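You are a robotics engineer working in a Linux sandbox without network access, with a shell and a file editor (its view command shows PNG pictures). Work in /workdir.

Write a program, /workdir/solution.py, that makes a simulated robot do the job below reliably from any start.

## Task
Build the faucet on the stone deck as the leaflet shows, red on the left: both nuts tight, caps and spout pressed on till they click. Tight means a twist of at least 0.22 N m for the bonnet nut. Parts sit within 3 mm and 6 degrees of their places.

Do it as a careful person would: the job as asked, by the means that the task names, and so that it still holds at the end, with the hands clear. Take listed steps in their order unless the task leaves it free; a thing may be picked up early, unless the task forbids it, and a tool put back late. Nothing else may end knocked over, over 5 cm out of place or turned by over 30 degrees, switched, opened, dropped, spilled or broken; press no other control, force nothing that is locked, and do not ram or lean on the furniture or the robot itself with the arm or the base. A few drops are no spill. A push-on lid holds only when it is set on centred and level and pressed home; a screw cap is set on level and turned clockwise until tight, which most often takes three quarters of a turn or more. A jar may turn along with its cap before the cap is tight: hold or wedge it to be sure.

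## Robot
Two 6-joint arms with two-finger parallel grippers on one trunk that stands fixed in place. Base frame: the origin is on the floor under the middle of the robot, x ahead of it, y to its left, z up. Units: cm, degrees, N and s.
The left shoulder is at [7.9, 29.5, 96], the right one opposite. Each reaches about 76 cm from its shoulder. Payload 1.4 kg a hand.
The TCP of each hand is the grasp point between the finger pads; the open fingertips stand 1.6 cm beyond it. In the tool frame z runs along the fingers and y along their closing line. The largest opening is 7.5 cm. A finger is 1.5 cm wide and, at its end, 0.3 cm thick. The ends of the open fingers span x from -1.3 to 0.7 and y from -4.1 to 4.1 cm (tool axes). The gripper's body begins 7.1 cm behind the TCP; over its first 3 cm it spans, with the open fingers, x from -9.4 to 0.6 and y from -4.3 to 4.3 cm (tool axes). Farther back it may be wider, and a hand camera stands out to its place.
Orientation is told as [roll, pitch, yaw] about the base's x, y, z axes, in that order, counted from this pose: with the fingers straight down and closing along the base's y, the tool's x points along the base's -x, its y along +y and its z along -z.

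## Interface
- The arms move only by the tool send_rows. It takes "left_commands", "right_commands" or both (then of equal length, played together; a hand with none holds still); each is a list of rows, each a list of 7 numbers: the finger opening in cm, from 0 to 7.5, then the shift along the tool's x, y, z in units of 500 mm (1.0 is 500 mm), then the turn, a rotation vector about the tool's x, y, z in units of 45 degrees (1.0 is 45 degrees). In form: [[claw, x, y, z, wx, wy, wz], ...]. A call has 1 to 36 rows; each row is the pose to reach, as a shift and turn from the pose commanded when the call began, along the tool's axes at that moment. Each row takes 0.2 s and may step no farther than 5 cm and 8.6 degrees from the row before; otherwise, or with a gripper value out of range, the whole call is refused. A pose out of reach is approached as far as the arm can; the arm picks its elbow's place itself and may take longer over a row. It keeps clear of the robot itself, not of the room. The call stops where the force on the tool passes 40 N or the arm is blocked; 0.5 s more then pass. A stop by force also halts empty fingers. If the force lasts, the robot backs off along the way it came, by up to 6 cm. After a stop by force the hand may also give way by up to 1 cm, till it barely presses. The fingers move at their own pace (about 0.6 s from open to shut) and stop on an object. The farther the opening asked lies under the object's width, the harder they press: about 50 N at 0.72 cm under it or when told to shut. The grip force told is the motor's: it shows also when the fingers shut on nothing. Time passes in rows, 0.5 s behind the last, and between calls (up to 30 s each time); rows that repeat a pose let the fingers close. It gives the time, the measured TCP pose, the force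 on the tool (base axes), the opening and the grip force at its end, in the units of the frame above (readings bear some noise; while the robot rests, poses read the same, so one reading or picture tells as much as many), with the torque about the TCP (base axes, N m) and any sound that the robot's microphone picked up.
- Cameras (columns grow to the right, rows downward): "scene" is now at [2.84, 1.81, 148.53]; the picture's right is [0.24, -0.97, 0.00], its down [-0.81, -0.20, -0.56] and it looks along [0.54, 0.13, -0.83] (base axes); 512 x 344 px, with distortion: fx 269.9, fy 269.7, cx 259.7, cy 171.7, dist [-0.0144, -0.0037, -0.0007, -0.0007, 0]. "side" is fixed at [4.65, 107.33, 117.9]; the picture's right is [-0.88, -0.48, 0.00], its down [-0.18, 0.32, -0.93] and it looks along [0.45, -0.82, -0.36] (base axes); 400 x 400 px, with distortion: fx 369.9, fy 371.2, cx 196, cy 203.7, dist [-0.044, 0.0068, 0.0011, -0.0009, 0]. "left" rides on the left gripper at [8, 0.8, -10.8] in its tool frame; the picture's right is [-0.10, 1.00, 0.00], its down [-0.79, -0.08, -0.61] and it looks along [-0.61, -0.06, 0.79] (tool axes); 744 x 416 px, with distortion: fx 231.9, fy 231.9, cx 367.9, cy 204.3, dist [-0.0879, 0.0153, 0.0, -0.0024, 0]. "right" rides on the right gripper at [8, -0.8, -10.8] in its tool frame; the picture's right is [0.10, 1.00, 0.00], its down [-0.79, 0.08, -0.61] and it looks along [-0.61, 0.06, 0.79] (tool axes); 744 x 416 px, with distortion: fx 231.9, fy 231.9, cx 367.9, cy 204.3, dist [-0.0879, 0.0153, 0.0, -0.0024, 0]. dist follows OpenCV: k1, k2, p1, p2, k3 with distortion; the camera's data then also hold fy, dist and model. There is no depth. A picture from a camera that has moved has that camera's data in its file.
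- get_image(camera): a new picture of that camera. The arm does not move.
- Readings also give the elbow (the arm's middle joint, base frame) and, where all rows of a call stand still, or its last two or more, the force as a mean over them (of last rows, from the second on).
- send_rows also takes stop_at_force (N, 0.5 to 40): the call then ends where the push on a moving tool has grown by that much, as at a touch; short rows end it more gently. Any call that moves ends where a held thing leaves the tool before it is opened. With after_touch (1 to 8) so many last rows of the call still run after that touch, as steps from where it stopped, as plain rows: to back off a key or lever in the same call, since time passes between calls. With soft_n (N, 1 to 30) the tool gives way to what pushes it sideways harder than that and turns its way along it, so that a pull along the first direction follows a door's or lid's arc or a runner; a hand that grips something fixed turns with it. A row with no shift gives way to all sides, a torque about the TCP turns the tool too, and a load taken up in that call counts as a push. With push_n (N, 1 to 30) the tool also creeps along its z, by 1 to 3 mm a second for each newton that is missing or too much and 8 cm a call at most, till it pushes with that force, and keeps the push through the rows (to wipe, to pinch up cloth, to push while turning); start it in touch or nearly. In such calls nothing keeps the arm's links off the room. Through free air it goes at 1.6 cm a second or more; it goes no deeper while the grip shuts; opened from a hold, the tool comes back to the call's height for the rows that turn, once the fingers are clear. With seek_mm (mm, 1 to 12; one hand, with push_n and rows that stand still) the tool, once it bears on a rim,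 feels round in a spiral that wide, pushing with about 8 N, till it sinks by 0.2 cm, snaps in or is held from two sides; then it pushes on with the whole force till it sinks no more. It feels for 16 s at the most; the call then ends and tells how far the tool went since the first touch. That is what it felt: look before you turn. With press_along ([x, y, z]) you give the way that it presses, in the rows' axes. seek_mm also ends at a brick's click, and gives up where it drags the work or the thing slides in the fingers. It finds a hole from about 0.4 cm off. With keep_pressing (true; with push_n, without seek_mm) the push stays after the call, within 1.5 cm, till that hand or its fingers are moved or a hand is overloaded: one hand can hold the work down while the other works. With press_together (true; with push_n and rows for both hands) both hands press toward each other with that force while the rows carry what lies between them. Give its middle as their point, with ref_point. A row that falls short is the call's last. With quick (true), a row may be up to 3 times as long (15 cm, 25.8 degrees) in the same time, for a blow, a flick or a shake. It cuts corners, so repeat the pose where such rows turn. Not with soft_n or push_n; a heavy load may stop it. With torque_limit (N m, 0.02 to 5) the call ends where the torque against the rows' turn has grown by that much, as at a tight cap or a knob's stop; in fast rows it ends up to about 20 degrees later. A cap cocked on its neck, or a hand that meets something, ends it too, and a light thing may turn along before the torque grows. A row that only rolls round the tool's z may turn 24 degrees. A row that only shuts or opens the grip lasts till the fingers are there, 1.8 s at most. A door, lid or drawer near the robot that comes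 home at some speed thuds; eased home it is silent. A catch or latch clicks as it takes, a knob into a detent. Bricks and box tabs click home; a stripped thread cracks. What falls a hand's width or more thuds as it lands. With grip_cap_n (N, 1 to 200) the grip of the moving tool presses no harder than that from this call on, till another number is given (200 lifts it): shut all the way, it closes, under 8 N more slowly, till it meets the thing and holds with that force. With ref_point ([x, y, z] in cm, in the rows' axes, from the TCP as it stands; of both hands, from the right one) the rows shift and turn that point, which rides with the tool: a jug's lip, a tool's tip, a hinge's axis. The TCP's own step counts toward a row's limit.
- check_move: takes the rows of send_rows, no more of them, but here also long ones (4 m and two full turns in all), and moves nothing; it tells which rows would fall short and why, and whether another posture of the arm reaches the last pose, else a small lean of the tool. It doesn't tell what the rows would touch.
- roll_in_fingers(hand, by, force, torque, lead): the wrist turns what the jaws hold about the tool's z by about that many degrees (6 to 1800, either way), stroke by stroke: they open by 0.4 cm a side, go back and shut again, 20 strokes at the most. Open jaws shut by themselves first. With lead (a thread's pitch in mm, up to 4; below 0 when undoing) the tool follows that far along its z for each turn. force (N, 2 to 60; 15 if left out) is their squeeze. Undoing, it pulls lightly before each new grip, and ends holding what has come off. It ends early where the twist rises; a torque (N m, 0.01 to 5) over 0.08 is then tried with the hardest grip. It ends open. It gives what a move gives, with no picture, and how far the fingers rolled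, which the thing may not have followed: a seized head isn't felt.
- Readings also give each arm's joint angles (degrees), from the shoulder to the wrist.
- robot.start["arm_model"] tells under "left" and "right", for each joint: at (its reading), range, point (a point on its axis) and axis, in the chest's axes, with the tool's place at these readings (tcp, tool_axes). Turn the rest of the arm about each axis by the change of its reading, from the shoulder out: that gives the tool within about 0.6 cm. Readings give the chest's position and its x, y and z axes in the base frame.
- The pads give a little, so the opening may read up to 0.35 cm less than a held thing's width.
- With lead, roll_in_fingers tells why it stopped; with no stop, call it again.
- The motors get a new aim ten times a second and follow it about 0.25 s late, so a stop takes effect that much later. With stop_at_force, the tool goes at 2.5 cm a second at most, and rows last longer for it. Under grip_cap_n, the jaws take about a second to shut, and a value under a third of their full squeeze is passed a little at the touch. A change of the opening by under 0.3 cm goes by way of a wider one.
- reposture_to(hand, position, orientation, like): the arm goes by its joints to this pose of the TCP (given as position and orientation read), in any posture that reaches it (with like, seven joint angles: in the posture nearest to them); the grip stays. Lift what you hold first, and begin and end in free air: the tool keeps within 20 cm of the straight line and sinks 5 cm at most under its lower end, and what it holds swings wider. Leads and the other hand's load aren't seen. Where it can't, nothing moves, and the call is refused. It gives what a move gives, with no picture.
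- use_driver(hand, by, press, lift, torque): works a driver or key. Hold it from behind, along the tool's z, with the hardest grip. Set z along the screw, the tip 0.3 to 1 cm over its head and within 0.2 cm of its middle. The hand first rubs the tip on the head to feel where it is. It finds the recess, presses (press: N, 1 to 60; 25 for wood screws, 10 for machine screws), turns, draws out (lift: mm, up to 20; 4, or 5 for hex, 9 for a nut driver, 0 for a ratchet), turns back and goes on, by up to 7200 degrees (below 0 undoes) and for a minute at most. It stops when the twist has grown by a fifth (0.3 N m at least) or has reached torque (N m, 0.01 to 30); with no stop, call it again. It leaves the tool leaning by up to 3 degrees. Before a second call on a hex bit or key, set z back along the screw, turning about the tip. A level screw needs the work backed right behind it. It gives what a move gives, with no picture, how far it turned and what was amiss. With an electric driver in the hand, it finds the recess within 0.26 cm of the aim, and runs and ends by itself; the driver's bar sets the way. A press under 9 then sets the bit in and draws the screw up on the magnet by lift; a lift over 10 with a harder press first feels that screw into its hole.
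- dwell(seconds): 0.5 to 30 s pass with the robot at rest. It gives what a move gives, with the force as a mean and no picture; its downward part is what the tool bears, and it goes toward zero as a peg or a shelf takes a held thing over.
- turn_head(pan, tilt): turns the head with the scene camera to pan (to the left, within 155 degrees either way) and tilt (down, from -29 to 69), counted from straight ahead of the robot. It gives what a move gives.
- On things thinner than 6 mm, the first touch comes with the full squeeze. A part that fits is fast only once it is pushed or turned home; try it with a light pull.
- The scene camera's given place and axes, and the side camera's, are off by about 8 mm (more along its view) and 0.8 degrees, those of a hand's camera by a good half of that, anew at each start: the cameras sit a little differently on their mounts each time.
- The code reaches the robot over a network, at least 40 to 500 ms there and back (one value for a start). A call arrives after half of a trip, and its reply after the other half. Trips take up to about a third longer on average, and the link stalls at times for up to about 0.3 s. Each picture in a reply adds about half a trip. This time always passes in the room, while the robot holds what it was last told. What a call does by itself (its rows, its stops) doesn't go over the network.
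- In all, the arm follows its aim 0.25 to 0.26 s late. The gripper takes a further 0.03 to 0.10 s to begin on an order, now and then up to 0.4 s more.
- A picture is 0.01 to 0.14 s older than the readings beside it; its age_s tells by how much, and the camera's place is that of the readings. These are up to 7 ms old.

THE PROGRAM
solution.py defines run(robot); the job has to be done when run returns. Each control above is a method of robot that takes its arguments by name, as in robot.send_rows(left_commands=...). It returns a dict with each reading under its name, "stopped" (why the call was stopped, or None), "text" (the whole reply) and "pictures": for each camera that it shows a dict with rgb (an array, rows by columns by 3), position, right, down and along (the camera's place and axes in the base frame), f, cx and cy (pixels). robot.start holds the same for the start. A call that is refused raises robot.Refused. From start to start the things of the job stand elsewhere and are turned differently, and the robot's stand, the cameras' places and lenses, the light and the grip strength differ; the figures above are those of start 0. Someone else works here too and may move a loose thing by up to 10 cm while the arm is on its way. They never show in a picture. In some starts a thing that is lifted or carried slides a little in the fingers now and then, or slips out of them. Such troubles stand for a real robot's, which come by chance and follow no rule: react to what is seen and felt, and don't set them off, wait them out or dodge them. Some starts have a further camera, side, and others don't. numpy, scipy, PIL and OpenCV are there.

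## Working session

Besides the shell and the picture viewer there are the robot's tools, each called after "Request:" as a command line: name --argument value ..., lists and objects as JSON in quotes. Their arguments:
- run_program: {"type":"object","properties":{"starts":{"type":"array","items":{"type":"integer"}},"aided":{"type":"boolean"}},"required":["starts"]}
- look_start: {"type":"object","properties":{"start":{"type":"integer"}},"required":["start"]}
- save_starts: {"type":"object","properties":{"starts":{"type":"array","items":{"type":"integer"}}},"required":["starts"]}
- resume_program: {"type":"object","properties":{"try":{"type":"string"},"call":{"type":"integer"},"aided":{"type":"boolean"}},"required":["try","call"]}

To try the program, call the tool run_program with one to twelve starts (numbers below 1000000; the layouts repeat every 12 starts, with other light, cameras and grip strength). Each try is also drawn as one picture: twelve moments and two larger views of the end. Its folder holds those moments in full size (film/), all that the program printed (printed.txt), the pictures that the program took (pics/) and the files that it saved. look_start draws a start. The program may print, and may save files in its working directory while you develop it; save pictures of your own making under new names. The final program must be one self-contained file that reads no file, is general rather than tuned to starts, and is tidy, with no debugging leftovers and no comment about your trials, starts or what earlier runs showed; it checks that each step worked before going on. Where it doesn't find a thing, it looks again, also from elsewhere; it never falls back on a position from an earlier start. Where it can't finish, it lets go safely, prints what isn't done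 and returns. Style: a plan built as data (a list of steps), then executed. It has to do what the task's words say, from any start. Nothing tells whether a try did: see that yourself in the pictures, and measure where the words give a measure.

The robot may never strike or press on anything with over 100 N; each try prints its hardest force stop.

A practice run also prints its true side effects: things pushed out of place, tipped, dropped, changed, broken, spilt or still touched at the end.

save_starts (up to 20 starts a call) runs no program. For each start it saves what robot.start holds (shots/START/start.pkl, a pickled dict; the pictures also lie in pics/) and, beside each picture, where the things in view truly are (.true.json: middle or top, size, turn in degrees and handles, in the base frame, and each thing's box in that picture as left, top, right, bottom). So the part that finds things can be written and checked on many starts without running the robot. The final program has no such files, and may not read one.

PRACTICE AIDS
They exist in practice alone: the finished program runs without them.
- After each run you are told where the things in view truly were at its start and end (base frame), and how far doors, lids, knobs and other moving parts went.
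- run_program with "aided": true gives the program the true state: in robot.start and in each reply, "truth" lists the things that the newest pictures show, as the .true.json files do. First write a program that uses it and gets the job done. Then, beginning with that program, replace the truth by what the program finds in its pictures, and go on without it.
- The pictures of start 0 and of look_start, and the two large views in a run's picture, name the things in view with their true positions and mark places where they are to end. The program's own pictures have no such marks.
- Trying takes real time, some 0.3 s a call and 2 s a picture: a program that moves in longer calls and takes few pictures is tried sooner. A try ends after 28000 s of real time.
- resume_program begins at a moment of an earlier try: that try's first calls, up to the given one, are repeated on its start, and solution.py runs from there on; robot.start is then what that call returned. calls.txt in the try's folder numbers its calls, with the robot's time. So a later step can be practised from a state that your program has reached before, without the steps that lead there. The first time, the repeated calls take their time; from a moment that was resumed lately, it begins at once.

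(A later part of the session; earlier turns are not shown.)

```bash
cd /workdir; cat src/80_scene.py
```

```text
# ----------------------------------------------------------------------------------------------
# The scene: where the things are, and how pictures tell it.
# ----------------------------------------------------------------------------------------------

class Thing:
    """Its pose in the belief is given from its holder: an arm, another thing, or (None) the floor.
    rest is its pose over the floor that it last rested on. Without one, it is as it was laid out."""

    def __init__(self, kind, rest=None):
        self.kind, self.holder = kind, None
        self.rest, self.on_stand = (frame(Z * kind.raised), True) if rest is None else (rest, False)

    @property
    def shape(self):
        return self.kind.shape + self.kind.stand if self.on_stand else self.kind.shape

    @property
    def plain(self):
        """How well it matches a clear picture of it. A dark stand shows better than any part."""
        return 0.8 if self.on_stand and self.kind.has_stand else self.kind.plain

    @property
    def fallen(self):
        return self.rest[2, 2] < 0.9

    @property
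    def lying(self):
        return abs(self.rest[2, 2]) < 0.9

    @property
    def fitted(self):
        return isinstance(self.holder, Thing)


@dataclass(eq=False)
class Shot:
    """A view with the arm that took it (None for the head), as that arm then stood."""
    view: View
    arm: Arm = None
    q: np.ndarray = None
    gap: float = 0.0


def grid(lo, hi, gap):
    """Points all over a rectangle of the bench."""
    return np.stack(np.meshgrid(*(np.arange(a, b, gap) for a, b in zip(lo, hi)), [BENCH_Z]), axis=-1)[:, :, 0]


WORK_AREA = (20, -60), (86, 84)


class Scene:
    def __init__(self):
        self.deck, self.trays, self.rings = Thing(DECK), [Thing(TRAY), Thing(TRAY)], [Thing(RING), Thing(RING)]
        self.parts = [Thing(kind) for kind in PARTS]
        self.things = [self.deck, *self.trays, *self.rings, *self.parts]
        self.belief = Belief([(side, name) for side in SIDES for name in Arm.UNKNOWNS] + ["head", *self.things])
        self.empty_stands, self.last_seen, self.letdowns = {}, {}, []
        self.foreseen = {}  # while a later grip is planned: where things will be by then

    def known(self, things=None):
        return [thing for thing in (self.things if things is None else things) if thing in self.belief.poses]

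    def base(self, holder):
        if holder is None:
            return self.belief.fixed(np.eye(4))
        return holder.hand() if isinstance(holder, Arm) else self.estimate(holder)

    def estimate(self, thing):
        return self.base(thing.holder) @ self.belief.frame(thing)

    def pose(self, thing):
        pose = self.belief.poses[thing]
        return pose if thing.holder is None else self.base(thing.holder).pose @ pose

    def foot(self, thing):
        return self.pose(thing)[:3, 3]

    def hand_over(self, thing, holder, noise):
        """From now on the thing moves with this holder."""
        self.belief.assign(thing, self.base(holder).inverse() @ self.estimate(thing), noise)
        thing.holder = holder

    def forget(self, thing):
        self.last_seen[thing] = self.foot(thing)
        thing.holder = None
        del self.belief.poses[thing]

    def give_up(self, thing):
        """The thing is not where it was believed to be."""
        self.letdowns.append((thing.kind, self.pose(thing)))
        self.forget(thing)

    def distrust(self, kind, pose):
        """How often such a thing was sought in vain in this pose."""
        return sum(other is kind and norm((pose - tried)[:3, 3]) < 1 and pose[:3, 2] @ tried[:3, 2] > 0.8
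                   for other, tried in self.letdowns)

    def floor(self, points, slab=True):
        """The height of the bench, tray or slab under each point."""
        heights = np.full(np.shape(points)[:-1], BENCH_Z)
        for thing in self.known(self.trays + [self.deck] * slab):
            half, top = (SLAB_HALF, SLAB_TOP) if thing is self.deck else (TRAY_HALF, TRAY_FLOOR)
            within = (abs(apply(inverse(self.pose(thing)), points)[..., :2]) < half).all(-1)
            heights = np.where(within, BENCH_Z + top, heights)
        return heights

    def room(self, feet, others):
        """How much free space there is round things that stand at these feet."""
        rooms = [np.min([shape.distance(feet + Z * height) for height in (0.3, 2.0, 5.0)], axis=0)
                 for shape in (Shape(others.cones), others)]
        return np.where(feet[..., 2] > BENCH_Z + SLAB_TOP / 2, *rooms)

    def solids(self, without=(), keep=lambda thing, foot: True, later=False):
        poses = {thing: self.foreseen[thing] if later and thing in self.foreseen else self.pose(thing)
                 for thing in self.known() if thing not in without}
        return joined([Shape()] + [thing.kind.stand.moved(pose) for thing, pose in self.empty_stands.items()]
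                      + [thing.shape.moved(pose) for thing, pose in poses.items() if keep(thing, pose[:3, 3])])

    def camera(self, shot):
        """The shot's camera as now believed. The view is put there."""
        mount = self.belief.frame((shot.arm.side, "mount") if shot.arm else "head")
        camera = shot.arm.hand(shot.q) @ mount if shot.arm else mount
        shot.view.pose = camera.pose
        return camera

    def blind(self, shot):
        return (fingers(shot.gap) + PALM).moved(shot.arm.hand(shot.q).pose) if shot.arm else Shape()

    def screens(self, shot, point, without):
        """What may hide a thing at this point from the shot."""
        ray = point - shot.view.eye

        def in_the_way(thing, foot):
            if thing.kind.large:
                return thing is self.deck or shot.view.eye[2] < BENCH_Z + 9
            along = np.clip((foot - shot.view.eye) @ ray / (ray @ ray), 0, 1)
            return without is self.deck or norm(foot - shot.view.eye - along * ray) < 6 + thing.kind.height

        other_arm = isinstance(without.holder, Arm) and without.holder is not shot.arm
        return self.blind(shot) + self.solids([without], in_the_way) + (without.holder.shape() if other_arm else Shape())

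    def calibrate(self, shot):
        """The fingers' outline tells how the camera sits on the hand."""
        mount, view = self.belief.frame((shot.arm.side, "mount")), shot.view
        view.pose = mount.pose
        H = -mount.about(view.eye)
        before = H @ self.belief.cov @ H.T + spread(0.02, 0.05)
        match = locate(view, fingers(shot.gap), np.eye(4), before, view.eye)
        if match.score > 0.5:
            self.belief.learn(H, before, step_between(np.eye(4), match.pose, view.eye), match.spread)

    def match(self, shot, thing, estimate, extra=0.0, heeded=FAST_PAINTS):
        """Look for the thing near this estimate. Gives the match and what it would teach the belief."""
        camera, kind = self.camera(shot), thing.kind
        pivot = apply(estimate.pose, Z * kind.height / 2)
        H = estimate.about(pivot) - camera.about(pivot)
        ray = pivot - shot.view.eye
        shift, tilt = ((0.001, 0.001, 0.002), 0.1) if kind is DECK else ((0.002, 0.002, 0.05 if kind.slender else 0.012), 1.0)
        before = H @ self.belief.cov @ H.T + spread(np.array(shift) * norm(ray), tilt, turn_onto(Z, ray)) + extra
        match = locate(shot.view, thing.shape, estimate.pose, before, pivot, self.screens(shot, pivot, thing), heeded)
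        return match, (H, before, step_between(estimate.pose, match.pose, pivot), match.spread)

    def observe(self, shot, thing, upset=None, heeded=FAST_PAINTS):
        """Mend the belief from a shot. Tells whether the thing was there, or None if it is out of sight.
        upset is the covariance of a shift that the thing may or may not have made since it was last seen."""
        match, lesson = self.match(shot, thing, self.estimate(thing), heeded=heeded)
        if match.share < (0.12 if thing is self.deck else 0.25):
            return None
        least = 0.8 * thing.kind.faint
        if upset is not None and match.score < 1.8 * thing.kind.faint:
            self.belief.blur(thing, upset)
            other, other_lesson = self.match(shot, thing, self.estimate(thing))
            if other.score > max(match.score + 0.06, least if thing.holder else thing.kind.faint, 0.8 * thing.kind.plain * thing.kind.large):
                match, lesson = other, other_lesson
            else:
                self.belief.blur(thing, -upset)
        if match.score > least:
            self.belief.learn(*lesson)
        return match.score > least

    def pinch(self, thing, arm, pad):
        """The arm's fingers have shut on the thing at its point pad: that lies midway between them, and its axis along them."""
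        self.hand_over(thing, arm, spread((0.07, 0.3, 0.07), 1.5) + spread(0, (0, 0, 3), inverse(arm.hand().pose)[:3, :3]))
        held = self.belief.frame(thing)
        point, axis = apply(held.pose, pad), held.pose[:3, 2]
        H = np.array([held.about(point)[1], cross(axis, Y) @ held.about(point)[3:]])
        before = H @ self.belief.cov @ H.T + np.diag([0.02, 0.5]) ** 2
        self.belief.learn(H, before, -np.array([point[1], math.degrees(axis[1])]), np.zeros((2, 2)))

    def likeness(self, shot, thing, spots):
        """How much the shot looks like the thing resting at each spot, and at what yaw."""
        self.camera(shot)
        kind, long = thing.kind, thing.kind.large or thing.lying and thing.kind.height > 7
        view, middle = shot.view.halved() if long else shot.view, apply(thing.rest, Z * kind.height / 2)
        near = np.flatnonzero(view.shows(spots + middle) & (norm(spots - view.eye) < (62 if shot.arm else 150)))
        uv = view.project(spots[near] + middle)
        _, tiles = np.unique(uv // (20 if long else 40) @ (1, 1000), return_inverse=True)
        period = 360 if thing.lying else kind.period or 1
        yaws = np.arange(0, period, 5 if kind.large else 10 if long or kind is HANDLE else 30)
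        scores = np.zeros((len(spots), len(yaws)), np.float32)
        for inside in (tiles == tile for tile in range(tiles.max(initial=-1) + 1)):
            anchor = spots[near[inside]].mean(0)
            slides = uv[inside] - view.project(anchor + middle)
            reach = np.ceil(abs(slides).max(0)).astype(int) + 1
            for i, yaw in enumerate(yaws):
                sketch = Sketch(view, thing.shape.moved(upright(anchor, yaw) @ thing.rest))
                if len(sketch.points) < 8 or sketch.share < 0.5:
                    break
                table = cv2.GaussianBlur(sketch.scores(view, np.eye(4), reach), (0, 0), 0.6)
                scores[near[inside], i] = sample(table, (slides + reach)[None])[0]
                if scores[near[inside]].max() < 0.08:
                    break
        return scores.max(1), yaws[scores.argmax(1)]

    def suggestions(self, shots, thing, area, count):
        """The poses on the bench where the shots agree best that the thing rests."""
        kind = thing.kind
        spots = grid(*area, 0.7 if kind.large else 0.3)
        size, spots = spots.shape[:2], spots.reshape(-1, 3)
        spots[:, 2] = self.floor_for(thing, spots)
        scores, yaws = map(np.array, zip(*(self.likeness(shot, thing, spots) for shot in shots)))
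        nearby = np.array([cv2.dilate(score.reshape(size), np.ones((5, 5))).ravel() for score in scores])
        agreed, poses = nearby.max(0) * 0.3 + np.sort(nearby, axis=0)[-2:].mean(0) * 0.7, []
        while len(poses) < count and agreed.max() > 0.15:
            gaps = norm(spots - spots[agreed.argmax()])
            agreed[gaps < kind.radius + 1] = 0
            shot, i = np.unravel_index((scores * (gaps < 1.5)).argmax(), scores.shape)
            flips = [upright(spots[i], yaws[shot, i] + flip) @ thing.rest for flip in (0, 180)]
            if self.is_free(thing, flips[0]):
                poses += flips[:1 + (kind is DECK or thing.lying)]
        return poses

    def floor_for(self, thing, points):
        return BENCH_Z if thing.kind.large else self.floor(points)

    def is_free(self, thing, pose):
        """Whether nothing else is known to be there. What seems a rod lying along an edge is that edge."""
        if thing.kind is TRAY:
            return all(norm(self.foot(tray) - pose[:3, 3]) > 20 for tray in self.known(self.trays))
        if thing.lying:
            gaps = self.solids().distance(apply(pose, thing.shape.skin))
            return np.mean(gaps < 0.02) < 0.25 and not (thing.kind is ROD and np.median(gaps) < 0.9)
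        others = self.solids(keep=lambda other, _: other.kind is not TRAY)
        return self.room((pose @ inverse(thing.rest))[:3, 3], others) > 0.6 * thing.kind.radius

    def resting(self, thing, shift):
        """How unsure the pose of a thing is that was found on the bench."""
        if thing.kind.large:
            return spread((shift, shift, 0.05), (0.15, 0.15, 5))
        if thing.lying:
            return spread((shift, shift, 0.2), (3, 3, 10))
        return spread((shift, shift, 0.12), (3, 3, 10) if thing.kind is HANDLE else (1, 1, 12))

    def ranges(self, shots, point):
        """The shots that show the point, the nearest first, each with its distance."""
        ranges = {shot: norm(self.camera(shot).pose[:3, 3] - point) for shot in shots}
        return {shot: ranges[shot] for shot in sorted(shots, key=ranges.get) if shot.view.shows(point, 10)}

    def weigh(self, thing, pose, shots):
        """How well the nearest shots bear out that the thing rests about there, and where just."""
        doubt, merits, weights = self.resting(thing, 0.8), [], []
        for shot, distance in self.ranges(shots, apply(pose, Z * thing.kind.height / 2)).items():
            if len(merits) < 3:
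                match, _ = self.match(shot, thing, self.belief.fixed(pose), doubt, PAINTS)
                if match.share > 0.4:
                    merits.append(match.score / thing.plain)
                    weights.append(match.share ** 2 / distance ** 3)
                    if merits[-1] > 0.45:
                        pose, doubt = match.pose, match.spread + self.resting(thing, 0.2) * 0.3
        return np.average(merits, weights=weights) if merits else 0.0, pose

    def guises(self, thing):
        """The thing in each way that it may be resting now."""
        if thing not in self.last_seen:
            return [Thing(thing.kind)]
        return [Thing(thing.kind)] * (thing.on_stand and thing.kind.has_stand) + [Thing(thing.kind, rest) for rest in thing.kind.rests]

    def find(self, things, shots, area=WORK_AREA):
        """Look for things whose places are unknown. Tells whether all were found."""
        missing = {kind: [thing for thing in things if thing.kind is kind and thing not in self.belief.poses]
                   for kind in (thing.kind for thing in things)}
        offers = []
        for kind, alike in missing.items():
            for guise in max(map(self.guises, alike), key=len, default=()):
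                count = len(alike) + (10 if guise.lying or kind is HANDLE else 3)
                for pose in self.suggestions(shots[:1] if kind.large else shots, guise, area, count):
                    merit, pose = self.weigh(guise, pose, shots)
                    if merit > (0.45 if guise.fallen else 0.6):
                        offers.append((merit - 0.05 * guise.fallen - 0.2 * self.distrust(kind, pose), guise, pose))
        for _, guise, pose in sorted(offers, key=lambda offer: -offer[0]):
            if missing[guise.kind] and self.is_free(guise, pose):
                thing = missing[guise.kind].pop(0)
                thing.rest, thing.on_stand = guise.rest, guise.on_stand
                self.settle(thing, pose)
                for shot in shots if guise.kind.large else list(self.ranges(shots, pose[:3, 3]))[:3]:
                    self.observe(shot, thing, heeded=PAINTS)
        return not any(missing.values())

    def settle(self, thing, pose):
        """The thing rests on the floor, in about this pose."""
        under = pose @ inverse(thing.rest)
        spot = under[:3, 3] * (1, 1, 0)
        thing.holder, pose = None, upright(spot + Z * self.floor_for(thing, spot), heading(under[:3, 0])) @ thing.rest
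        self.belief.assign(thing, self.belief.fixed(pose), self.resting(thing, 2.0 if thing is self.deck else 0.6))
```

```bash
cd /workdir; cat src/70_arm.py; cat src/30_things.py; grep -n "def \|^class " src/85_planning.py src/20_shapes.py src/50_kinematics.py
```

```text
# ----------------------------------------------------------------------------------------------
# An arm. Poses handed to it are true poses: it takes out what is known of its own errors.
# ----------------------------------------------------------------------------------------------

SLACK = 0.1  # what a move adds to a joint's error
FULLY_OPEN = 7.5
EASING = np.array([0.1, 0.3, 0.55, 0.8])  # the first and last rows' shares of the full speed: the links are springy


class Mishap(Exception):
    """Something went wrong that another try may mend."""


class Arm:
    UNKNOWNS = ("offset", "flex", "slack", "mount")

    def __init__(self, robot, belief, side):
        self.robot, self.belief, self.side = robot, belief, side
        self.q, self.sounds = np.zeros(6), []
        self.take(robot.start)
        self.aim, self.aim_lost, self.claw = self.read, False, min(self.gap, FULLY_OPEN)
        belief.fade((side, "offset"), 0.0, 1.3)
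        belief.fade((side, "flex"), 0.0, 0.8)
        mount = inverse(self.read) @ View(robot.start["pictures"][side]).pose
        belief.assign((side, "mount"), belief.fixed(mount), spread(0.42, 0.33))

    def take(self, reply):
        side, before = self.side, self.q
        axes = Rotation.from_euler("xyz", reply[side + "_orientation"], degrees=True).as_matrix() @ FINGERS_DOWN
        self.read = frame(reply[side + "_position"], axes)
        self.q = solve(side, self.read)[0]
        self.belief.fade((side, "slack"), math.exp(-norm(self.q - before) / 15), SLACK)
        self.gap, self.angles = reply[side + "_finger_gap"], reply[side + "_joint angles"]
        self.force, self.torque = np.array(reply[side + "_ft_force"]), np.array(reply[side + "_ft_torque"])
        self.listen(reply)

    def listen(self, reply):
        """Note the sounds of things that click on or off, with the time and the place of the hand."""
        for heard in re.findall("heard:(.*)", reply.get("text", "")):
            self.sounds += [(reply["time"], self.read[:3, 3], word) for word in re.findall("snap|pop", heard)]

    def errors(self, q):
        """How the joints' errors at this posture follow from the unknowns."""
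        offset, flex, slack = (self.belief.pick((self.side, name)) for name in self.UNKNOWNS[:3])
        return offset + gravity_load(*forward(self.side, q)[1:])[:, None] * flex + slack

    def hand(self, q=None):
        q = self.q if q is None else q
        errors = self.errors(q)
        pose, points, axes = forward(self.side, q + errors @ self.belief.mean)
        return Estimate(pose, np.c_[np.radians(cross(points, axes)), axes].T @ errors)

    def shape(self):
        hand = self.hand().pose
        return (fingers(round(self.gap, 1)) + PALM + BEHIND_PALM).moved(hand) + tube(links(self.side, hand[None])[0], LINK_RADIUS)

    def joints_for(self, pose):
        q, spare = solve(self.side, pose)
        if spare < min(LEAST_SPARE, solve(self.side, self.hand().pose)[1] - 0.05):
            raise Mishap(f"the {self.side} arm would be stretched too far")
        return q - self.errors(q) @ self.belief.mean

    def play(self, aims, **options):
        """Send poses, as the motors count them, as rows. Tells why they were cut short, if they were."""
        for first in range(0, len(aims), 36):
            batch = aims[first:first + 36]
            steps = [inverse(self.aim) @ aim for aim in batch]
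            rows = [[float(v) for v in (self.claw, *step[:3, 3] / 50, *turn_of(step[:3, :3]) / 45)] for step in steps]
            reply = self.robot.send_rows(**{self.side + "_commands": rows}, **options)
            self.take(reply)
            self.aim = batch[-1]
            if "push_n" in options:
                self.aim, self.aim_lost = frame(self.read[:3, 3], self.aim[:3, :3]), True
            short = step_between(self.aim, self.read, self.aim[:3, 3])
            if reply["stopped"] or norm(short[:3]) > 2.8 or norm(short[3:]) > 8:
                self.aim, self.aim_lost = self.read, True
                return reply["stopped"] or f"the {self.side} hand fell short"
        return None

    def find_aim(self):
        """Rows count from the commanded pose. Where a stop or a push has left that unknown, set it anew."""
        if self.aim_lost:
            self.aim, self.aim_lost = self.read, False
            angles = Rotation.from_matrix(self.read[:3, :3] @ FINGERS_DOWN).as_euler("xyz", degrees=True)
            with contextlib.suppress(self.robot.Refused):
                self.take(self.robot.reposture_to(hand=self.side, position=self.read[:3, 3].tolist(),
                                                  orientation=angles.tolist(), like=self.angles))

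    def follow(self, postures, pace=4.5, **options):
        """Pass through joint postures, easing off and in, at up to pace cm a row. A stretched arm needs time to settle."""
        postures = np.array([solve(self.side, self.aim)[0], *postures])
        aims = [forward(self.side, q)[0] for q in postures]
        steps = np.array([step_between(a, b, a[:3, 3]) for a, b in zip(aims, aims[1:])])
        bends = abs(np.diff(postures[:, :3], axis=0)).max(1)
        marks = np.r_[0, np.cumsum(np.max([norm(steps[:, :3]) / pace, norm(steps[:, 3:]) / 8, bends / pace / 1.3], axis=0) + 1e-6)]
        for count in itertools.count(1):
            speeds = np.append(EASING, 1)[np.minimum(np.minimum(np.arange(count), np.arange(count)[::-1]), len(EASING))]
            if speeds.sum() >= marks[-1]:
                break
        passed = np.cumsum(speeds) / speeds.sum() * marks[-1]
        rows = np.transpose([np.interp(passed, marks, angles) for angles in postures.T])
        settling = int(min(marks[-1], 12 / max(solve(self.side, aims[-1])[1], 2)))
        return self.play([forward(self.side, q)[0] for q in rows] + aims[-1:] * settling, **options)

    def glide(self, goal, pace=2.5, **options):
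        """Move in a straight line."""
        return self.follow([self.joints_for(pose) for pose in line(self.hand().pose, goal)], pace, **options)

    def nudge(self, shift, spin=(0, 0, 0), pivot=None, rows=1, rest=0, **options):
        """Move on from the present aim, so that the joints' trailing is kept as it is."""
        hand = self.hand().pose
        moved = [nudged(hand, np.r_[shift, spin] * min(k / rows, 1), hand[:3, 3] if pivot is None else pivot)
                 for k in range(1, rows + rest + 1)]
        q_aim = solve(self.side, self.aim)[0] - self.joints_for(hand)
        return self.play([forward(self.side, q_aim + self.joints_for(pose))[0] for pose in moved], **options)

    def align(self, goal, pivot, rise, rows=3, **options):
        """Nudge the hand by what it lacks of the goal at the pivot. In height, though, it goes just by this rise."""
        step = step_between(self.hand().pose, goal, pivot)
        return self.nudge((*step[:2], rise), step[3:], pivot, rows, **options)

    def grip(self, claw, rows=1, **options):
        self.claw = claw
        return self.play([self.aim] * rows, **options)

    def downward(self, force):
        """The options that make a move press down."""
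        return {"push_n": force, "press_along": (-self.hand().pose[2, :3]).tolist()}

    def press(self, force, rows, **options):
        return self.play([self.aim] * rows, **self.downward(force), **options)

    def look(self):
        reply = self.robot.get_image(camera=self.side)
        self.listen(reply)
        return View(reply["pictures"][self.side])


# ----------------------------------------------------------------------------------------------
# The things of the job. Each stands on its own origin with its axis along z.
# The deck's x runs to its back, its y to its left as seen from the front.
# ----------------------------------------------------------------------------------------------

BENCH_Z = 74.0
SLAB_HALF, SLAB_TOP = np.array([6.45, 15.95]), 6.6
POSTS = {"hot": (-1.0, 10.2), "cold": (-1.0, -10.2), "shank": (-1.0, 0.0), "guide": (3.8, 0.0)}
TRAY_HALF, TRAY_FLOOR, TRAY_RIM = np.array([16.0, 11.85]), 0.4, 1.0


def on_post(post, height):
    return frame((*POSTS[post], SLAB_TOP + height))


def deck():
    valve = lathe((0, 2.1, 1.4, 1.4, BRASS, "fh", 1.0))
    return (box((*-SLAB_HALF, SLAB_TOP - 1.9), (*SLAB_HALF, SLAB_TOP - 0.05), shown=True) + painted(SLAB_HALF, SLAB_TOP, WHITE)
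            + box((-6, 11.5, 0), (6, 15.5, 4.6)) + box((-6, -15.5, 0), (6, -11.5, 4.6))
            + valve.moved(on_post("hot", 0)) + valve.moved(on_post("cold", 0))
            + lathe((0, 5.55, 0.8, 0.8, BRASS, "f"), (5.55, 5.8, 0.8, 0.55, BARE, "h")).moved(on_post("shank", 0))
            + lathe((0, 3.1, 0.83, 0.83, BARE, "fh")).moved(on_post("guide", 0)))


def tray():
    """Only its rim: the floor counts as a part of the bench."""
    rims = []
    for yaw, (ahead, aside) in zip((0, 90, 180, 270), [TRAY_HALF, TRAY_HALF[::-1]] * 2):
        corners = list(itertools.product((ahead - 0.35, ahead), (0.5 - aside, aside - 0.5), (0, TRAY_RIM)))
        rims.append(block(apply(upright((0, 0, 0), yaw), corners), [(4, 6), (5, 7)]))
    return joined(rims) + painted(TRAY_HALF, TRAY_FLOOR, SKY)


def cartridge(colour):
    return lathe((0, 0.45, 0.98, 0.98, BARE, "f"), (0.45, 2.14, 0.98, 0.98, BARE, "f"), (2.14, 2.38, 1.31, 1.31, BARE, "fh"),
                 (2.38, 4.8, 0.8, 0.8, colour, "fh"), (4.8, 7.72, 0.43, 0.43, BRASS, "h"))


def index_cap(colour):
    return lathe((0, 0.85, 1.095, 1.095, BARE, "f"), (0.85, 1.2, 1.095, 1.095, BARE, "f"), (1.2, 1.46, 1.095, 0.89, colour, "h"))


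def cross_handle():
    arm = lathe((1.0, 2.9, 0.49, 0.49, BARE, ""), (2.9, 3.23, 0.68, 0.68, BARE, "f"), (3.23, 3.36, 0.68, 0.57, BARE, "h"))
    arm = arm.moved(frame(Z * 1.35, turn(Y * 90))) + Shape(marks=[(x, 0, 2.18 if x < 1 else 1.85, WHITE) for x in (0.8, 1.8, 2.5)])
    return lathe((0, 2.17, 1.16, 1.16, STEEL, "fh", 0.44)) + joined([arm.moved(upright(0, yaw)) for yaw in (0, 90, 180, 270)])


SPOUT_ARC = 4.17
AT_OUTLET = frame((-2 * SPOUT_ARC, 0, 0))


def spout():
    arc = [(SPOUT_ARC * (math.cos(a) - 1), 0, 8.77 + SPOUT_ARC * math.sin(a)) for a in np.linspace(0, np.pi, 11)]
    return (lathe((0, 3.9, 1.41, 1.41, BARE, "fh")) + tube([(0, 0, 3.9)] + arc, 1.06)
            + lathe((7.3, 8.9, 1.12, 1.12, BARE, "fh")).moved(AT_OUTLET))


@dataclass(frozen=True)
class Grip:
    """The fingers close across a part's axis, leaning from it."""
    tip: float  # how high over its foot their tips go
    width: float
    cost: float = 0.0  # how much less sure this is than the part's best grip
    spins: tuple = ()  # the only ways that the hand may be turned about the part's axis
    short: float = 0.0  # how far short of that axis the pads close
    lean: float = 0.0
    bite: float = 0.0  # for a fallen part: how far the tips pass its axis, which they do at the height tip

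    @property
    def opening(self):
        return min(self.width + 1.8, FULLY_OPEN)

    @cached_property
    def pose(self):
        R = leaning(0, self.lean)
        if self.bite:
            return frame(Z * self.tip - R @ (FINGER_END - Z * self.bite), R)
        return frame((-self.short, 0, self.tip + (R @ (PAD - FINGERTIP))[2]) - R @ PAD, R)


UPRIGHT = np.eye(4)


def upside_down(height):
    return frame(Z * height, turn(X * 180))


def on_its_side(middle, radius, slope=0.0, spin=0.0):
    return frame(Z * radius, turn(Y * (90 - slope))) @ upright(-Z * middle, spin)


@dataclass(frozen=True, eq=False)
class Kind:
    name: str
    shape: Shape
    height: float
    radius: float
    plain: float  # how well its shape matches a clear picture of it, with all its paints
    faint: float  # the least match that tells it from the background, with its fast paints alone
    grips: tuple = ()
    period: float = 0.0  # the turn that leaves it looking the same, or 0 if it is round
    stand: Shape = Shape()  # what it rests on or in till it is first taken
    raised: float = 0.0  # how high that stand holds it
    sunk: float = 0.0  # how far it has to rise to be free of that stand
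    hollow: bool = False  # whether a fingertip finds a hold in its top
    slender: bool = False  # whether the hand that holds it sees too little of it
    rests: tuple = (UPRIGHT,)  # its poses over a floor that it has fallen on
    waists: tuple = ()  # where it can be gripped then
    tilts: tuple = ()  # tilts from which it drops back on its foot

    @property
    def large(self):
        return self.radius > 5

    @property
    def has_stand(self):
        return len(self.stand.cones) > 0


SQUARELY = 0, 90, 180, 270
DECK = Kind("deck", deck(), 12.4, 6.5, 0.75, 0.42, period=360)
TRAY = Kind("tray", tray(), TRAY_RIM, 11.0, 0.7, 0.35, period=180)
RING = Kind("empty holder", lathe((0, 1.0, 1.6, 1.6, DARK, "fh", 1.09)), 1.0, 1.6, 0.8, 0.45)
RED_CARTRIDGE = Kind("red cartridge", cartridge(RED), 7.72, 1.3, 0.58, 0.38, (Grip(2.8, 1.6), Grip(5.4, 0.86, 1.5)),
                     rests=(UPRIGHT, on_its_side(3.86, 1.55, 8.5), on_its_side(3.86, 1.06, -9.3)),
                     waists=(Grip(3.8, 1.6), Grip(6.3, 0.86, 1.0)))
BLUE_CARTRIDGE = replace(RED_CARTRIDGE, name="blue cartridge", shape=cartridge(BLUE))
NUT = Kind("bonnet nut", lathe((0, 1.78, 1.845, 1.845, BRASS, "fh", 0.89)), 1.78, 1.85, 0.8, 0.45,
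           (Grip(0.45, 3.65), Grip(0.85, 3.65, 2.0)), hollow=True,
           rests=(UPRIGHT, on_its_side(0.89, 1.845)), waists=(Grip(0.89, 3.65),), tilts=(22, 42))
TALL_BASE = Kind("tall base", lathe((0, 1.15, 2.72, 2.37, BARE, "f"), (1.15, 3.28, 2.37, 2.37, BARE, "h"),
                                    (3.28, 4.68, 2.37, 1.36, STEEL, "h", 0.89)), 4.68, 2.72, 0.8, 0.34,
                 (Grip(1.35, 4.74), Grip(2.3, 4.74, 1.5), Grip(2.3, 4.74, 3.0, short=0.5)), hollow=True,
                 rests=(UPRIGHT, on_its_side(2.34, 2.46, -6), upside_down(4.68)), waists=(Grip(2.3, 4.74),), tilts=(18, 32))
HANDLE = Kind("cross handle", cross_handle(), 2.17, 2.4, 0.5, 0.24,
              (Grip(0.45, 6.72, 0.0, SQUARELY), Grip(1.15, 6.72, 3.0, SQUARELY)), period=90,
              rests=(UPRIGHT, upside_down(2.17)), waists=(Grip(1.35, 6.72, 0.0, SQUARELY),), tilts=(45, 65))
RED_CAP = Kind("red index cap", index_cap(RED), 1.46, 1.1, 0.75, 0.43, (Grip(0.35, 2.19), Grip(0.72, 2.19, 3.0)),
               rests=(UPRIGHT, on_its_side(0.73, 1.095), upside_down(1.46)), waists=(Grip(0.7, 2.19),), tilts=(20, 38))
BLUE_CAP = replace(RED_CAP, name="blue index cap", shape=index_cap(BLUE))
GASKET = Kind("gasket", lathe((0, 0.5, 2.75, 2.75, DARK, "fh", 0.835)), 0.5, 2.75, 0.8, 0.42,
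              (Grip(-0.45, 5.45), Grip(0.02, 5.45, 5.0)),
              stand=lathe((-0.9, 0, 2.0, 2.0, BARE, "")), raised=0.9)
LOW_BASE = Kind("low base", lathe((0, 1.2, 2.69, 2.69, BARE, "fh"), (1.2, 2.1, 2.69, 1.79, STEEL, "h", 0.83)),
                2.1, 2.69, 0.8, 0.34, (Grip(0.3, 5.3), Grip(0.72, 5.3, 3.0), Grip(0.6, 5.3, 4.5, short=0.45)), hollow=True,
                rests=(UPRIGHT, on_its_side(1.05, 2.69), upside_down(2.1)), waists=(Grip(0.6, 5.3),), tilts=(35, 60))
ROD = Kind("lift rod", lathe((0, 9.4, 0.3, 0.3, BARE, "fh")), 9.4, 1.16, 0.55, 0.38,
           (Grip(4.5, 0.6), Grip(6.5, 0.6, 0.3), Grip(7.8, 0.6, 2.0)), stand=lathe((0, 2.5, 1.16, 1.16, DARK, "fh")), sunk=2.5,
           slender=True, rests=(on_its_side(4.7, 0.3),), waists=(Grip(5.6, 0.6), Grip(7.6, 0.6, 0.3)))
ROD_CAP = Kind("white rod cap", lathe((0, 1.04, 0.78, 0.78, BARE, "f"), (1.04, 1.98, 0.87, 0.87, WHITE, "f"),
                                      (1.98, 2.2, 0.87, 0.55, WHITE, "h")), 2.2, 0.87, 0.68, 0.23, (Grip(0.75, 1.7),),
               rests=(UPRIGHT, on_its_side(1.1, 0.87, 3)), waists=(Grip(1.4, 1.7),), tilts=(14, 25))
SPOUT = Kind("spout", spout(), 14.0, 1.41, 0.55, 0.27,
             (Grip(4.6, 2.12), Grip(8.8, 2.12, 0.5, (0,), 0.15), Grip(8.8, 2.12, 0.5, (180,), -0.15),
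              Grip(10.6, 2.12, 2.0, (0,), 1.1), Grip(10.6, 2.12, 2.0, (180,), -1.1)), period=360,
             stand=lathe((0, 7.3, 1.0, 1.0, DARK, "f")).moved(AT_OUTLET) + lathe((0, 3.1, 0.75, 0.75, BARE, "")), sunk=3.5,
             slender=True, rests=(on_its_side(7, 1.3, -2, 90), on_its_side(7, 1.3, -2, -90)), waists=(Grip(5.8, 2.12), Grip(8.0, 2.12)))
PARTS = (RED_CARTRIDGE, BLUE_CARTRIDGE, NUT, NUT, TALL_BASE, TALL_BASE, HANDLE, HANDLE, RED_CAP, BLUE_CAP,
         GASKET, LOW_BASE, ROD, ROD_CAP, SPOUT)
src/85_planning.py:14:class Hold:
src/85_planning.py:21:    def hand(self, part, back=0.0):
src/85_planning.py:25:    def way(self, hand):
src/85_planning.py:28:    def clear(self, thing, part):
src/85_planning.py:34:def grips_for(thing):
src/85_planning.py:42:def clearances(obstacles, side, poses, balls):
src/85_planning.py:52:class Site:
src/85_planning.py:56:    def __init__(self, scene, thing, grips, pose, taking, rise=1.5):
src/85_planning.py:73:    def others(self):
src/85_planning.py:77:    def own(self):
src/85_planning.py:80:    def examine(self, index):
src/85_planning.py:95:    def crowding(self, hold, obstacles, *gaps, brush=0.0):
src/85_planning.py:109:def cheapest(totals, needs, bound):
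src/85_planning.py:123:def best_carry(source, target, misfit, bound=40):
src/85_planning.py:131:def misfits(kind, swivels=False):
src/85_planning.py:137:def free_spots(scene, thing):
src/85_planning.py:154:class Stop:
src/85_planning.py:162:def stops_for(scene, thing, grips):
src/85_planning.py:182:class Leg:
src/85_planning.py:190:def plan_leg(scene, thing, pose, seat, rise):
src/85_planning.py:192:    def least(site, onward):
src/85_planning.py:195:    def search(source, depth, bound):
src/85_planning.py:224:def examine_best(site, bound=40):
src/85_planning.py:230:class Hook:
src/85_planning.py:238:    def hand(self, top):
src/85_planning.py:244:def plan_drag(scene, thing, seat, rise):
src/85_planning.py:246:    def path(slide):
src/85_planning.py:249:    def cost_of(hook, slide):
src/85_planning.py:257:    def effort(site, slide):
src/85_planning.py:279:def plan_stroke(scene, thing, wanted):
src/85_planning.py:294:def plan_way(obstacles, side, start, goal, balls):
src/85_planning.py:296:    def room(poses):
src/85_planning.py:320:def plan_watch(obstacles, shunned, side, points):
src/85_planning.py:322:    def is_good(i):
src/20_shapes.py:10:def dealt(counts):
src/20_shapes.py:17:class Shape:
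src/20_shapes.py:22:    def __init__(self, cones=(), blocks=(), lines=(), marks=()):
src/20_shapes.py:28:    def __add__(self, other):
src/20_shapes.py:31:    def moved(self, T):
src/20_shapes.py:38:    def planes(self):
src/20_shapes.py:41:    def facing(self, eye):
src/20_shapes.py:46:    def edges(self, eye, angle):
src/20_shapes.py:68:    def patches(self, eye):
src/20_shapes.py:83:    def skin(self):
src/20_shapes.py:90:    def distance(self, points):
src/20_shapes.py:102:    def hides(self, points, eye, skin=0.015):
src/20_shapes.py:124:def joined(shapes):
src/20_shapes.py:129:def cone(a, b, ra, rb, paint=BARE, rims="", bore=0.0):
src/20_shapes.py:135:def lathe(*rows):
src/20_shapes.py:140:def tube(path, radius):
src/20_shapes.py:144:def block(corners, lines=()):
src/20_shapes.py:150:def box(lo, hi, shown=False):
src/20_shapes.py:155:def painted(half, height, paint):
src/50_kinematics.py:21:def leaning(yaw, lean):
src/50_kinematics.py:26:def forward(side, q):
src/50_kinematics.py:41:def solve(side, poses):
src/50_kinematics.py:58:def leeway(q):
src/50_kinematics.py:63:def links(side, poses):
src/50_kinematics.py:72:def strain(side, poses):
src/50_kinematics.py:79:def outward(side, point):
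src/50_kinematics.py:83:def within_reach(side, pose, spare=2.0):
src/50_kinematics.py:93:def polar(side, bearing, radius, height, lean):
src/50_kinematics.py:97:def hand_yaw(pose):
src/50_kinematics.py:101:def gravity_load(points, axes):
src/50_kinematics.py:118:def fingers(gap):
src/50_kinematics.py:126:def chain(a, b):
src/50_kinematics.py:133:def hand_balls(side, *gaps):
```

```bash
cd /workdir; cat src/85_planning.py
```

```text
# ----------------------------------------------------------------------------------------------
# Planning: which arm takes a part in which way, and how the hand gets there.
# ----------------------------------------------------------------------------------------------

LEANS = (12, 22, 30, 36, 41, 45, 49, 52, 56, 60, 65, 71, 78)
SPIN_STEP = 7.5
SPINS = np.arange(0, 360, SPIN_STEP)
SPUN = np.array([upright(0, spin) for spin in SPINS])


@dataclass
class Hold:
    """An arm with its grip, spun about the part's axis. The open hand comes from above, or head on."""
    side: str
    grip: Grip
    spin: float
    head_on: bool = False

    def hand(self, part, back=0.0):
        pose = part @ upright(0, self.spin) @ self.grip.pose
        return shifted(pose, back * self.way(pose))

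    def way(self, hand):
        return -hand[:3, 2] if self.head_on else Z

    def clear(self, thing, part):
        """How far back along that way the fingers are clear of the thing, which has the pose part."""
        top = apply(part, thing.kind.shape.skin)[:, 2].max()
        return 1 + (thing.kind.radius + 1 if self.head_on else top - apply(self.hand(part), FINGER_END)[2])


def grips_for(thing):
    grips = [replace(grip, lean=lean) for grip in thing.kind.grips for lean in LEANS]
    for waist, bite in itertools.product(thing.kind.waists if thing.fallen else (), (0.25, 0.55, 0.9)):
        if waist.width / 6 < bite < waist.width / 1.5:
            grips += [replace(waist, lean=lean, bite=bite, cost=waist.cost + 4 - 2 * bite) for lean in range(-175, 180, 10)]
    return grips


def clearances(obstacles, side, poses, balls):
    """For each pose of the hand and each of its balls: the room to the obstacles, and the height over the bench.
    The last ball also stands for the rest of the arm."""
    poses = np.array(poses)
    points = balls[:, :3] @ poses[:, :3, :3].transpose(0, 2, 1) + poses[:, None, :3, 3]
    room = obstacles.distance(points) - balls[:, 3]
    room[:, -1] = np.minimum(room[:, -1], obstacles.distance(links(side, poses)).min(1) - LINK_RADIUS)
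    return room, points[..., 2] - balls[:, 3] - BENCH_Z


class Site:
    """A pose of a part, and what it costs to hold it there and up to rise over it: by side, grip and spin.
    The costs begin as the arms' strain; the want of room is added for those that are examined."""

    def __init__(self, scene, thing, grips, pose, taking, rise=1.5):
        self.scene, self.thing, self.grips, self.pose, self.taking = scene, thing, grips, pose, taking
        self.floor = scene.floor(apply(pose, Z * thing.kind.height / 2), slab=False) - BENCH_Z
        self.examined = {}
        hands = pose @ SPUN @ np.array([grip.pose for grip in grips])[:, None]
        lowest = (hands[..., 2, :3] @ HAND_CORNERS.T).min(-1) + hands[..., 2, 3] - BENCH_Z
        costs = 0.8 * np.arccos(np.clip(-hands[..., 2, 2], -1, 1)) ** 2 + 4 * abs(hands[..., 2, 1])
        costs[(lowest < self.floor - 0.3) | (abs(hands[..., 2, 1]) > 0.5)] = np.inf
        for row, grip in zip(costs, grips):
            row += taking * grip.cost
            if taking and grip.spins:
                row[~np.isin(SPINS, grip.spins)] = np.inf
        self.costs, fit = np.array([costs, costs]), np.isfinite(costs)
        for table, side in zip(self.costs, SIDES):
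            table[fit] += np.maximum(strain(side, hands[fit]), strain(side, frame(Z * rise) @ hands[fit]))

    @cached_property
    def others(self):
        return self.scene.solids([self.thing], lambda other, foot: other.kind.large or norm(foot - self.pose[:3, 3]) < 38, True)

    @cached_property
    def own(self):
        return self.thing.shape.moved(self.pose)

    def examine(self, index):
        """The hold at this index, with its cost made final."""
        if index not in self.examined:
            side, grip = SIDES[index[0]], self.grips[index[1]]
            holds = [Hold(side, grip, SPINS[index[2]], head_on) for head_on in (False, True)]
            costs = [self.crowding(holds[0], self.others, grip.width, (grip.width + grip.opening) / 2, grip.opening, brush=0.25)]
            if grip.bite and clearances(self.own, side, [holds[0].hand(self.pose)], hand_balls(side, grip.width))[0].min() < -0.15:
                costs = [np.inf]
            if (self.taking or grip.bite) and np.isfinite(costs[0]):
                costs = [costs[0] + self.crowding(holds[0], self.own, grip.opening),
                         costs[0] + self.crowding(holds[1], self.own + self.others, grip.opening) + 0.3]
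            self.costs[index] += min(costs)
            self.examined[index] = holds[np.argmin(costs)]
        return self.examined[index]

    def crowding(self, hold, obstacles, *gaps, brush=0.0):
        """What the want of room costs. As a last resort the hand may brush the obstacles by so much."""
        balls, poses = hand_balls(hold.side, *gaps), np.array([hold.hand(self.pose, back) for back in (0, 1, 2.2, 3.6, 5.2, 7)])
        room, height = clearances(obstacles, hold.side, poses, balls)
        room, height, tips = room.min(0), height.min(0) - self.floor, balls[:, 2] > -1.5
        rest = min(room[~tips].min(), height[~tips].min())
        clear = shifted(hold.hand(self.pose, hold.clear(self.thing, self.pose) + 2.5), -1.5 * outward(hold.side, self.pose[:3, 3]))
        if room[tips].min() < 0.03 - brush or height[tips].min() < -0.12 or rest < 0.1 - brush:
            return np.inf
        if leeway(solve(hold.side, np.array([*poses, clear]))[0]).min() < 3:
            return np.inf
        return 6 * max(0.8 - room[tips].min(), 0) ** 2 + 2 * max(1.3 - rest, 0) ** 2 + 8 * (min(room[tips].min(), rest) < 0.03)


def cheapest(totals, needs, bound):
    """The cheapest entry of a table of costs whose first axes are side and grip, examining only what it must.
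    totals gives a part of the table, needs the sites and indices that an entry rests on."""
    table = totals(...)
    while table.min() < bound:
        entry = np.unravel_index(table.argmin(), table.shape)
        fresh = [(site, index) for site, index in needs(*entry) if index not in site.examined]
        if not fresh:
            return table.min(), entry, [site.examine(index) for site, index in needs(*entry)]
        fresh[0][0].examine(fresh[0][1])
        table[entry[:2]] = totals(entry[:2])
    return np.inf, None, [None, None]


def best_carry(source, target, misfit, bound=40):
    """The cheapest holds at the two sites with one arm and grip. misfit is the cost by the change of spin."""
    turned = misfit[(np.arange(len(SPINS)) - np.arange(len(SPINS))[:, None]) % len(SPINS)]
    cost, _, holds = cheapest(lambda where: source.costs[where][..., None] + 1.3 * target.costs[where][..., None, :] + turned,
                              lambda side, grip, i, j: [(source, (side, grip, i)), (target, (side, grip, j))], min(bound, 40))
    return cost, *holds


def misfits(kind, swivels=False):
    """What it costs to set a part down turned by each spin from the way it should be."""
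    off = abs(wrap(SPINS, kind.period)) if kind.period else 0 * SPINS
    return np.where(off < 1, 0, 5 + off / 40 if swivels else np.inf)


def free_spots(scene, thing):
    """Open places on the slab and on or between the trays, where a part can be put down: the roomiest first."""
    spots = grid(*WORK_AREA, 1.5).reshape(-1, 3)
    corners = [apply(scene.pose(other), (*((SLAB_HALF if other is scene.deck else TRAY_HALF) - 3) * signs, 0))[:2]
               for other in scene.known([scene.deck, *scene.trays]) for signs in itertools.product((-1, 1), repeat=2)]
    spots = spots[(np.c_[spots[:, :2], np.ones(len(spots))] @ ConvexHull(corners).equations.T).max(1) < 0]
    spots[:, 2] = scene.floor(spots)
    around = scene.floor(spots[:, None] + (thing.kind.radius + 1) * SPUN[::6, :3, 0])
    spots = spots[(around == spots[:, 2:]).all(1)]
    room, chosen = scene.room(spots, scene.solids([thing])) - thing.kind.radius, []
    while room.max(initial=0) > 1.5:
        chosen.append(spots[room.argmax()])
        room[norm(spots - chosen[-1]) < 7] = 0
    return chosen


@dataclass(eq=False)
class Stop:
    """A place on a part's way: where it is let go, and where it is then taken up again."""
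    put: Site
    take: Site
    rest: np.ndarray
    cost: float


def stops_for(scene, thing, grips):
    """The ways to put a part down on the bench. A fallen one may also be laid down, or let go tilted."""
    kind, others = thing.kind, scene.solids([thing])
    ways = [(rest, 0) for rest in kind.rests if rest is UPRIGHT or thing.fallen and Thing(kind, rest).lying]
    ways += [(UPRIGHT, tilt) for tilt in kind.tilts if thing.fallen]
    for spot in free_spots(scene, thing):
        standing = Site(scene, thing, grips, frame(spot), True)
        for rest, tilt in ways:
            level = rest is UPRIGHT and not tilt
            for yaw in np.arange(0, kind.period or 1, 15) if level else np.arange(0, 360, 30):
                pose = upright(spot, yaw) @ frame(R=turn(Y * tilt)) @ rest
                pose[2, 3] += spot[2] - apply(pose, kind.shape.skin)[:, 2].min()
                skin = apply(pose, kind.shape.skin)
                if (scene.floor(skin) == spot[2]).all() and scene.room(skin * (1, 1, 0) + Z * spot[2], others).min() > 1:
                    same = rest is UPRIGHT and not kind.period
                    take = standing if same else Site(scene, thing, grips, upright(spot, yaw) @ rest, True)
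                    yield Stop(Site(scene, thing, grips, pose, False), take, rest, 3 if level else 5 + tilt / 20)


@dataclass
class Leg:
    """One carry of a part: to its seat, or else to a stop on the way."""
    cost: float
    take: Hold
    put: Hold
    stop: Stop = None


def plan_leg(scene, thing, pose, seat, rise):
    """The next carry of a part from this pose toward its seat. It makes stops if that is easier, or the only way."""
    def least(site, onward):
        return (site.costs.min(-1) + onward).min()

    def search(source, depth, bound):
        best = Leg(*best_carry(source, target, misfits(thing.kind, thing.kind is SPOUT), bound))
        hopes = {stop: least(source, arriving[stop]) + to_go[depth - 1][stop] for stop in stops} if depth else {}
        for stop in sorted(hopes, key=hopes.get)[:30]:
            room = min(best.cost, bound) - stop.cost - to_go[depth - 1][stop]
            cost, take, put = best_carry(source, stop.put, misfits(thing.kind), room)
            if take:
                cost += stop.cost + search(stop.take, depth - 1, min(best.cost, bound) - cost - stop.cost).cost
                best = min(best, Leg(cost, take, put, stop), key=lambda leg: leg.cost)
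        return best

    grips = grips_for(thing)
    start = Site(scene, thing, grips, pose, True, 1.5 + thing.kind.sunk * thing.on_stand)
    target = Site(scene, thing, grips, seat, False, rise)
    leg = search(start, 0, 40)
    if leg.cost > 9 and examine_best(start):
        stops = list(stops_for(scene, thing, grips))
        arriving = {stop: 1.3 * stop.put.costs.min(-1) + stop.cost for stop in stops}
        onward, to_go = 1.3 * target.costs.min(-1), []
        for depth in range(1, 4 if thing.fallen else 2):
            to_go.append({stop: least(stop.take, onward) for stop in stops})
            onward = np.min([onward] + [arriving[stop] + to_go[-1][stop] for stop in stops], axis=0)
            if depth == 1 or not leg.take:
                leg = search(start, depth, 40 + 20 * depth)
    if leg.take and not leg.take.grip.bite:
        leg.put = replace(leg.put, head_on=leg.take.head_on)
    return leg if leg.take else None


def examine_best(site, bound=40):
    """The easiest hold at a site, if there is one."""
    return cheapest(lambda where: site.costs[where].copy(), lambda *index: [(site, index)], bound)[2][0]


@dataclass
class Hook:
    """Shut fingertips, turned on edge, that reach into the top of a part and so far past its axis."""
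    side: str
    lean: float
    roll: float
    aside: float
    past: float

    def hand(self, top):
        out = outward(self.side, top)
        R = leaning(heading(out) + self.aside, self.lean) @ turn(Z * self.roll)
        return frame(top + self.past * out - R @ FINGER_END, R)


def plan_drag(scene, thing, seat, rise):
    """A hook, and the easiest stroke with it that takes a part to where it can be gripped. None if there is none."""
    def path(slide):
        return np.linspace(0 * Z, slide, math.ceil(norm(slide)) + 1)

    def cost_of(hook, slide):
        start = hook.hand(top)
        poses = np.array([shifted(start, step) for step in (Z * 2, *path(slide)[::2], slide)])
        cost = strain(hook.side, poses).max() + max(hook.lean - 60, 0) / 8 + (90 - abs(hook.roll)) / 30 - 5 * hook.past
        raised = [shifted(start, end + Z * up) for end in (0 * Z, slide) for up in (2, 4, 7)]
        room = np.minimum(*clearances(others, hook.side, [*poses, *raised], hand_balls(hook.side, 0.0))).min() if cost < np.inf else 0
        return cost + 3 * max(2.0 - room, 0) ** 2 if room > 0.3 else np.inf

    def effort(site, slide):
        return site.costs.min() + norm(slide) / 2

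    foot, grips = scene.foot(thing), grips_for(thing)
    others = scene.solids([thing], lambda other, place: norm(place - foot) < 45)
    top, least_room = foot + Z * thing.kind.height, min(thing.kind.radius, scene.room(foot, others) - 0.1)
    choices = itertools.product(SIDES, (38, 45, 50, 55, 61, 65, 69, 74), (90, -90, 50, -50), range(-28, 29, 7), (0.4, 0.0, -0.6, -1.2))
    hooks = sorted(((cost_of(hook, 0 * Z), hook) for hook in itertools.starmap(Hook, choices)), key=lambda pair: pair[0])[:80]
    ends, best, least = [], None, 50
    for x, y in itertools.product((*np.arange(-0.5, -3, -0.5), *range(-3, -16, -2)), range(-24, 25, 2)) if hooks[0][0] < least else ():
        slide = np.array([x, y, 0.0])
        if norm(slide) > 2 and not np.ptp(scene.floor(foot + path(slide))) and scene.room(foot + path(slide), others).min() > least_room:
            ends.append((Site(scene, thing, grips, frame(foot + slide), True), slide))
    for site, slide in sorted(ends, key=lambda end: effort(*end)):
        stroke = slide + 0.7 * unit(slide)
        cost, hook = min(((cost_of(hook, stroke), hook) for at_rest, hook in hooks if at_rest + effort(site, slide) < least),
                         key=lambda pair: pair[0], default=(np.inf, None))
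        if examine_best(site, min(least - cost - norm(slide) / 2, 20)) and plan_leg(scene, thing, site.pose, seat, rise):
            best, least = (hook, stroke), cost + effort(site, slide)
    return best


def plan_stroke(scene, thing, wanted):
    """A hold on a part that sits on its post, and how much of the wanted turn can be made from it."""
    pose = scene.pose(thing)
    source, swept = (Site(scene, thing, grips_for(thing), pose, taking) for taking in (True, False))
    steps = np.arange(round(min(abs(wanted), 120) / SPIN_STEP) + 1)
    passed = (np.arange(len(SPINS))[:, None] + int(np.sign(wanted)) * steps) % len(SPINS)
    shortfall = 5 * steps[-1] / (steps + 1e-3) + 2 * (steps < steps[-1])
    _, entry, holds = cheapest(
        lambda where: np.maximum(source.costs[where][..., None], np.maximum.accumulate(swept.costs[where][..., passed], -1)) + shortfall,
        lambda side, grip, i, k: [(source, (side, grip, i))] + [(swept, (side, grip, j)) for j in passed[i, k:0:-1]], 40)
    if entry and (entry[-1] < steps[-1] or abs(wanted) > 120):
        wanted = math.copysign(entry[-1] * SPIN_STEP, wanted)
    return holds[0], wanted


def plan_way(obstacles, side, start, goal, balls):
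    """Straight stretches from start to goal that keep clear: as few and as low as will do. None if there are none."""
    def room(poses):
        return np.minimum(*clearances(obstacles, side, poses, balls)).min(1)

    ends, best = room([start, goal]), (-2.0, None)
    q_start, spare_start = solve(side, start)
    across = cross(Z, outward(side, start[:3, 3]))
    dodges = 0 * Z, -6 * start[:3, 2], 5 * across, -5 * across
    for dodge, by_home, rise in itertools.product(dodges, (False, True), (None, 0, 3, 6, 10, 15, 21)):
        stops, level = [shifted(start, dodge), goal], max(start[2, 3], goal[2, 3]) + (rise or 0)
        if rise is not None:
            stops[1:1] = [within_reach(side, shifted(end, Z * (level - end[2, 3]))) if level > end[2, 3] + 0.5 else None for end in stops]
        if by_home:
            stops.insert(len(stops) // 2, polar(side, heading(outward(side, (start + goal)[:3, 3] / 2)), 40, level, 25))
        stops = [start] * bool(dodge.any()) + [stop for stop in stops if stop is not None]
        poses = np.array([pose for a, b in zip(stops, stops[1:]) for pose in line(a, b)])
        q, spare = solve(side, poses)
        if spare.min() > min(0.7, spare_start - 0.04) and leeway(q).min() > min(2, leeway(q_start) - 1):
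            rooms, wanted = room(poses), np.minimum(*(end - 0.2 + 0.3 * norm((poses - pose)[:, :2, 3]) for end, pose in zip(ends, (start, goal))))
            if (rooms > np.minimum(wanted, 3.0)).all():
                return stops[1:]
            best = max(best, ((rooms - np.minimum(wanted, 1.8)).min(), stops[1:]), key=lambda option: option[0])
    return best[1]


def plan_watch(obstacles, shunned, side, points):
    """Two poses from which the hand's camera sees these points well, the nearer one last. They also keep off the shunned shape."""
    def is_good(i):
        hidden = (obstacles + (fingers(FULLY_OPEN) + PALM).moved(poses[i])).hides(points, cameras[i, :3, 3])
        return not hidden.any() and np.min(clearances(obstacles + shunned, side, poses[i:i + 1], hand_balls(side, FULLY_OPEN))) > 4

    bearing = heading(outward(side, points[0]))
    choices = itertools.product(range(-40, 41, 8), range(28, 70, 4), (91, 95, 99), (10, 25, 40, 55), (-30, 0, 30))
    poses = np.array([frame(polar(side, bearing + aside, radius, height, 0)[:3, 3], leaning(bearing + aside + twist, lean))
                      for aside, radius, height, lean, twist in choices])
    poses = poses[strain(side, poses) < 3]
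    cameras = poses @ CAMERA_MOUNT[side]
    rays = points - cameras[:, None, :3, 3]
    seen, ranges, nearest = rays @ cameras[:, :3, :3], norm(rays[:, 0]), {}
    shown = (abs(seen[..., :2]) < seen[..., 2:] * (1.1, 0.7)).all((1, 2))
    for i in sorted(np.flatnonzero(shown), key=ranges.item):
        sector = heading(rays[i, 0]) // 10
        if sector not in nearest and is_good(i):
            nearest[sector] = i
    if len(nearest) < 2:
        raise Mishap(f"the {side} hand finds no place to watch from")
    near, far = max(map(list, itertools.combinations(nearest.values(), 2)),
                    key=lambda pair: abs(cross(*rays[pair, 0])[2]) / ranges[pair].prod() ** 2)
    return poses[far], poses[near]
```

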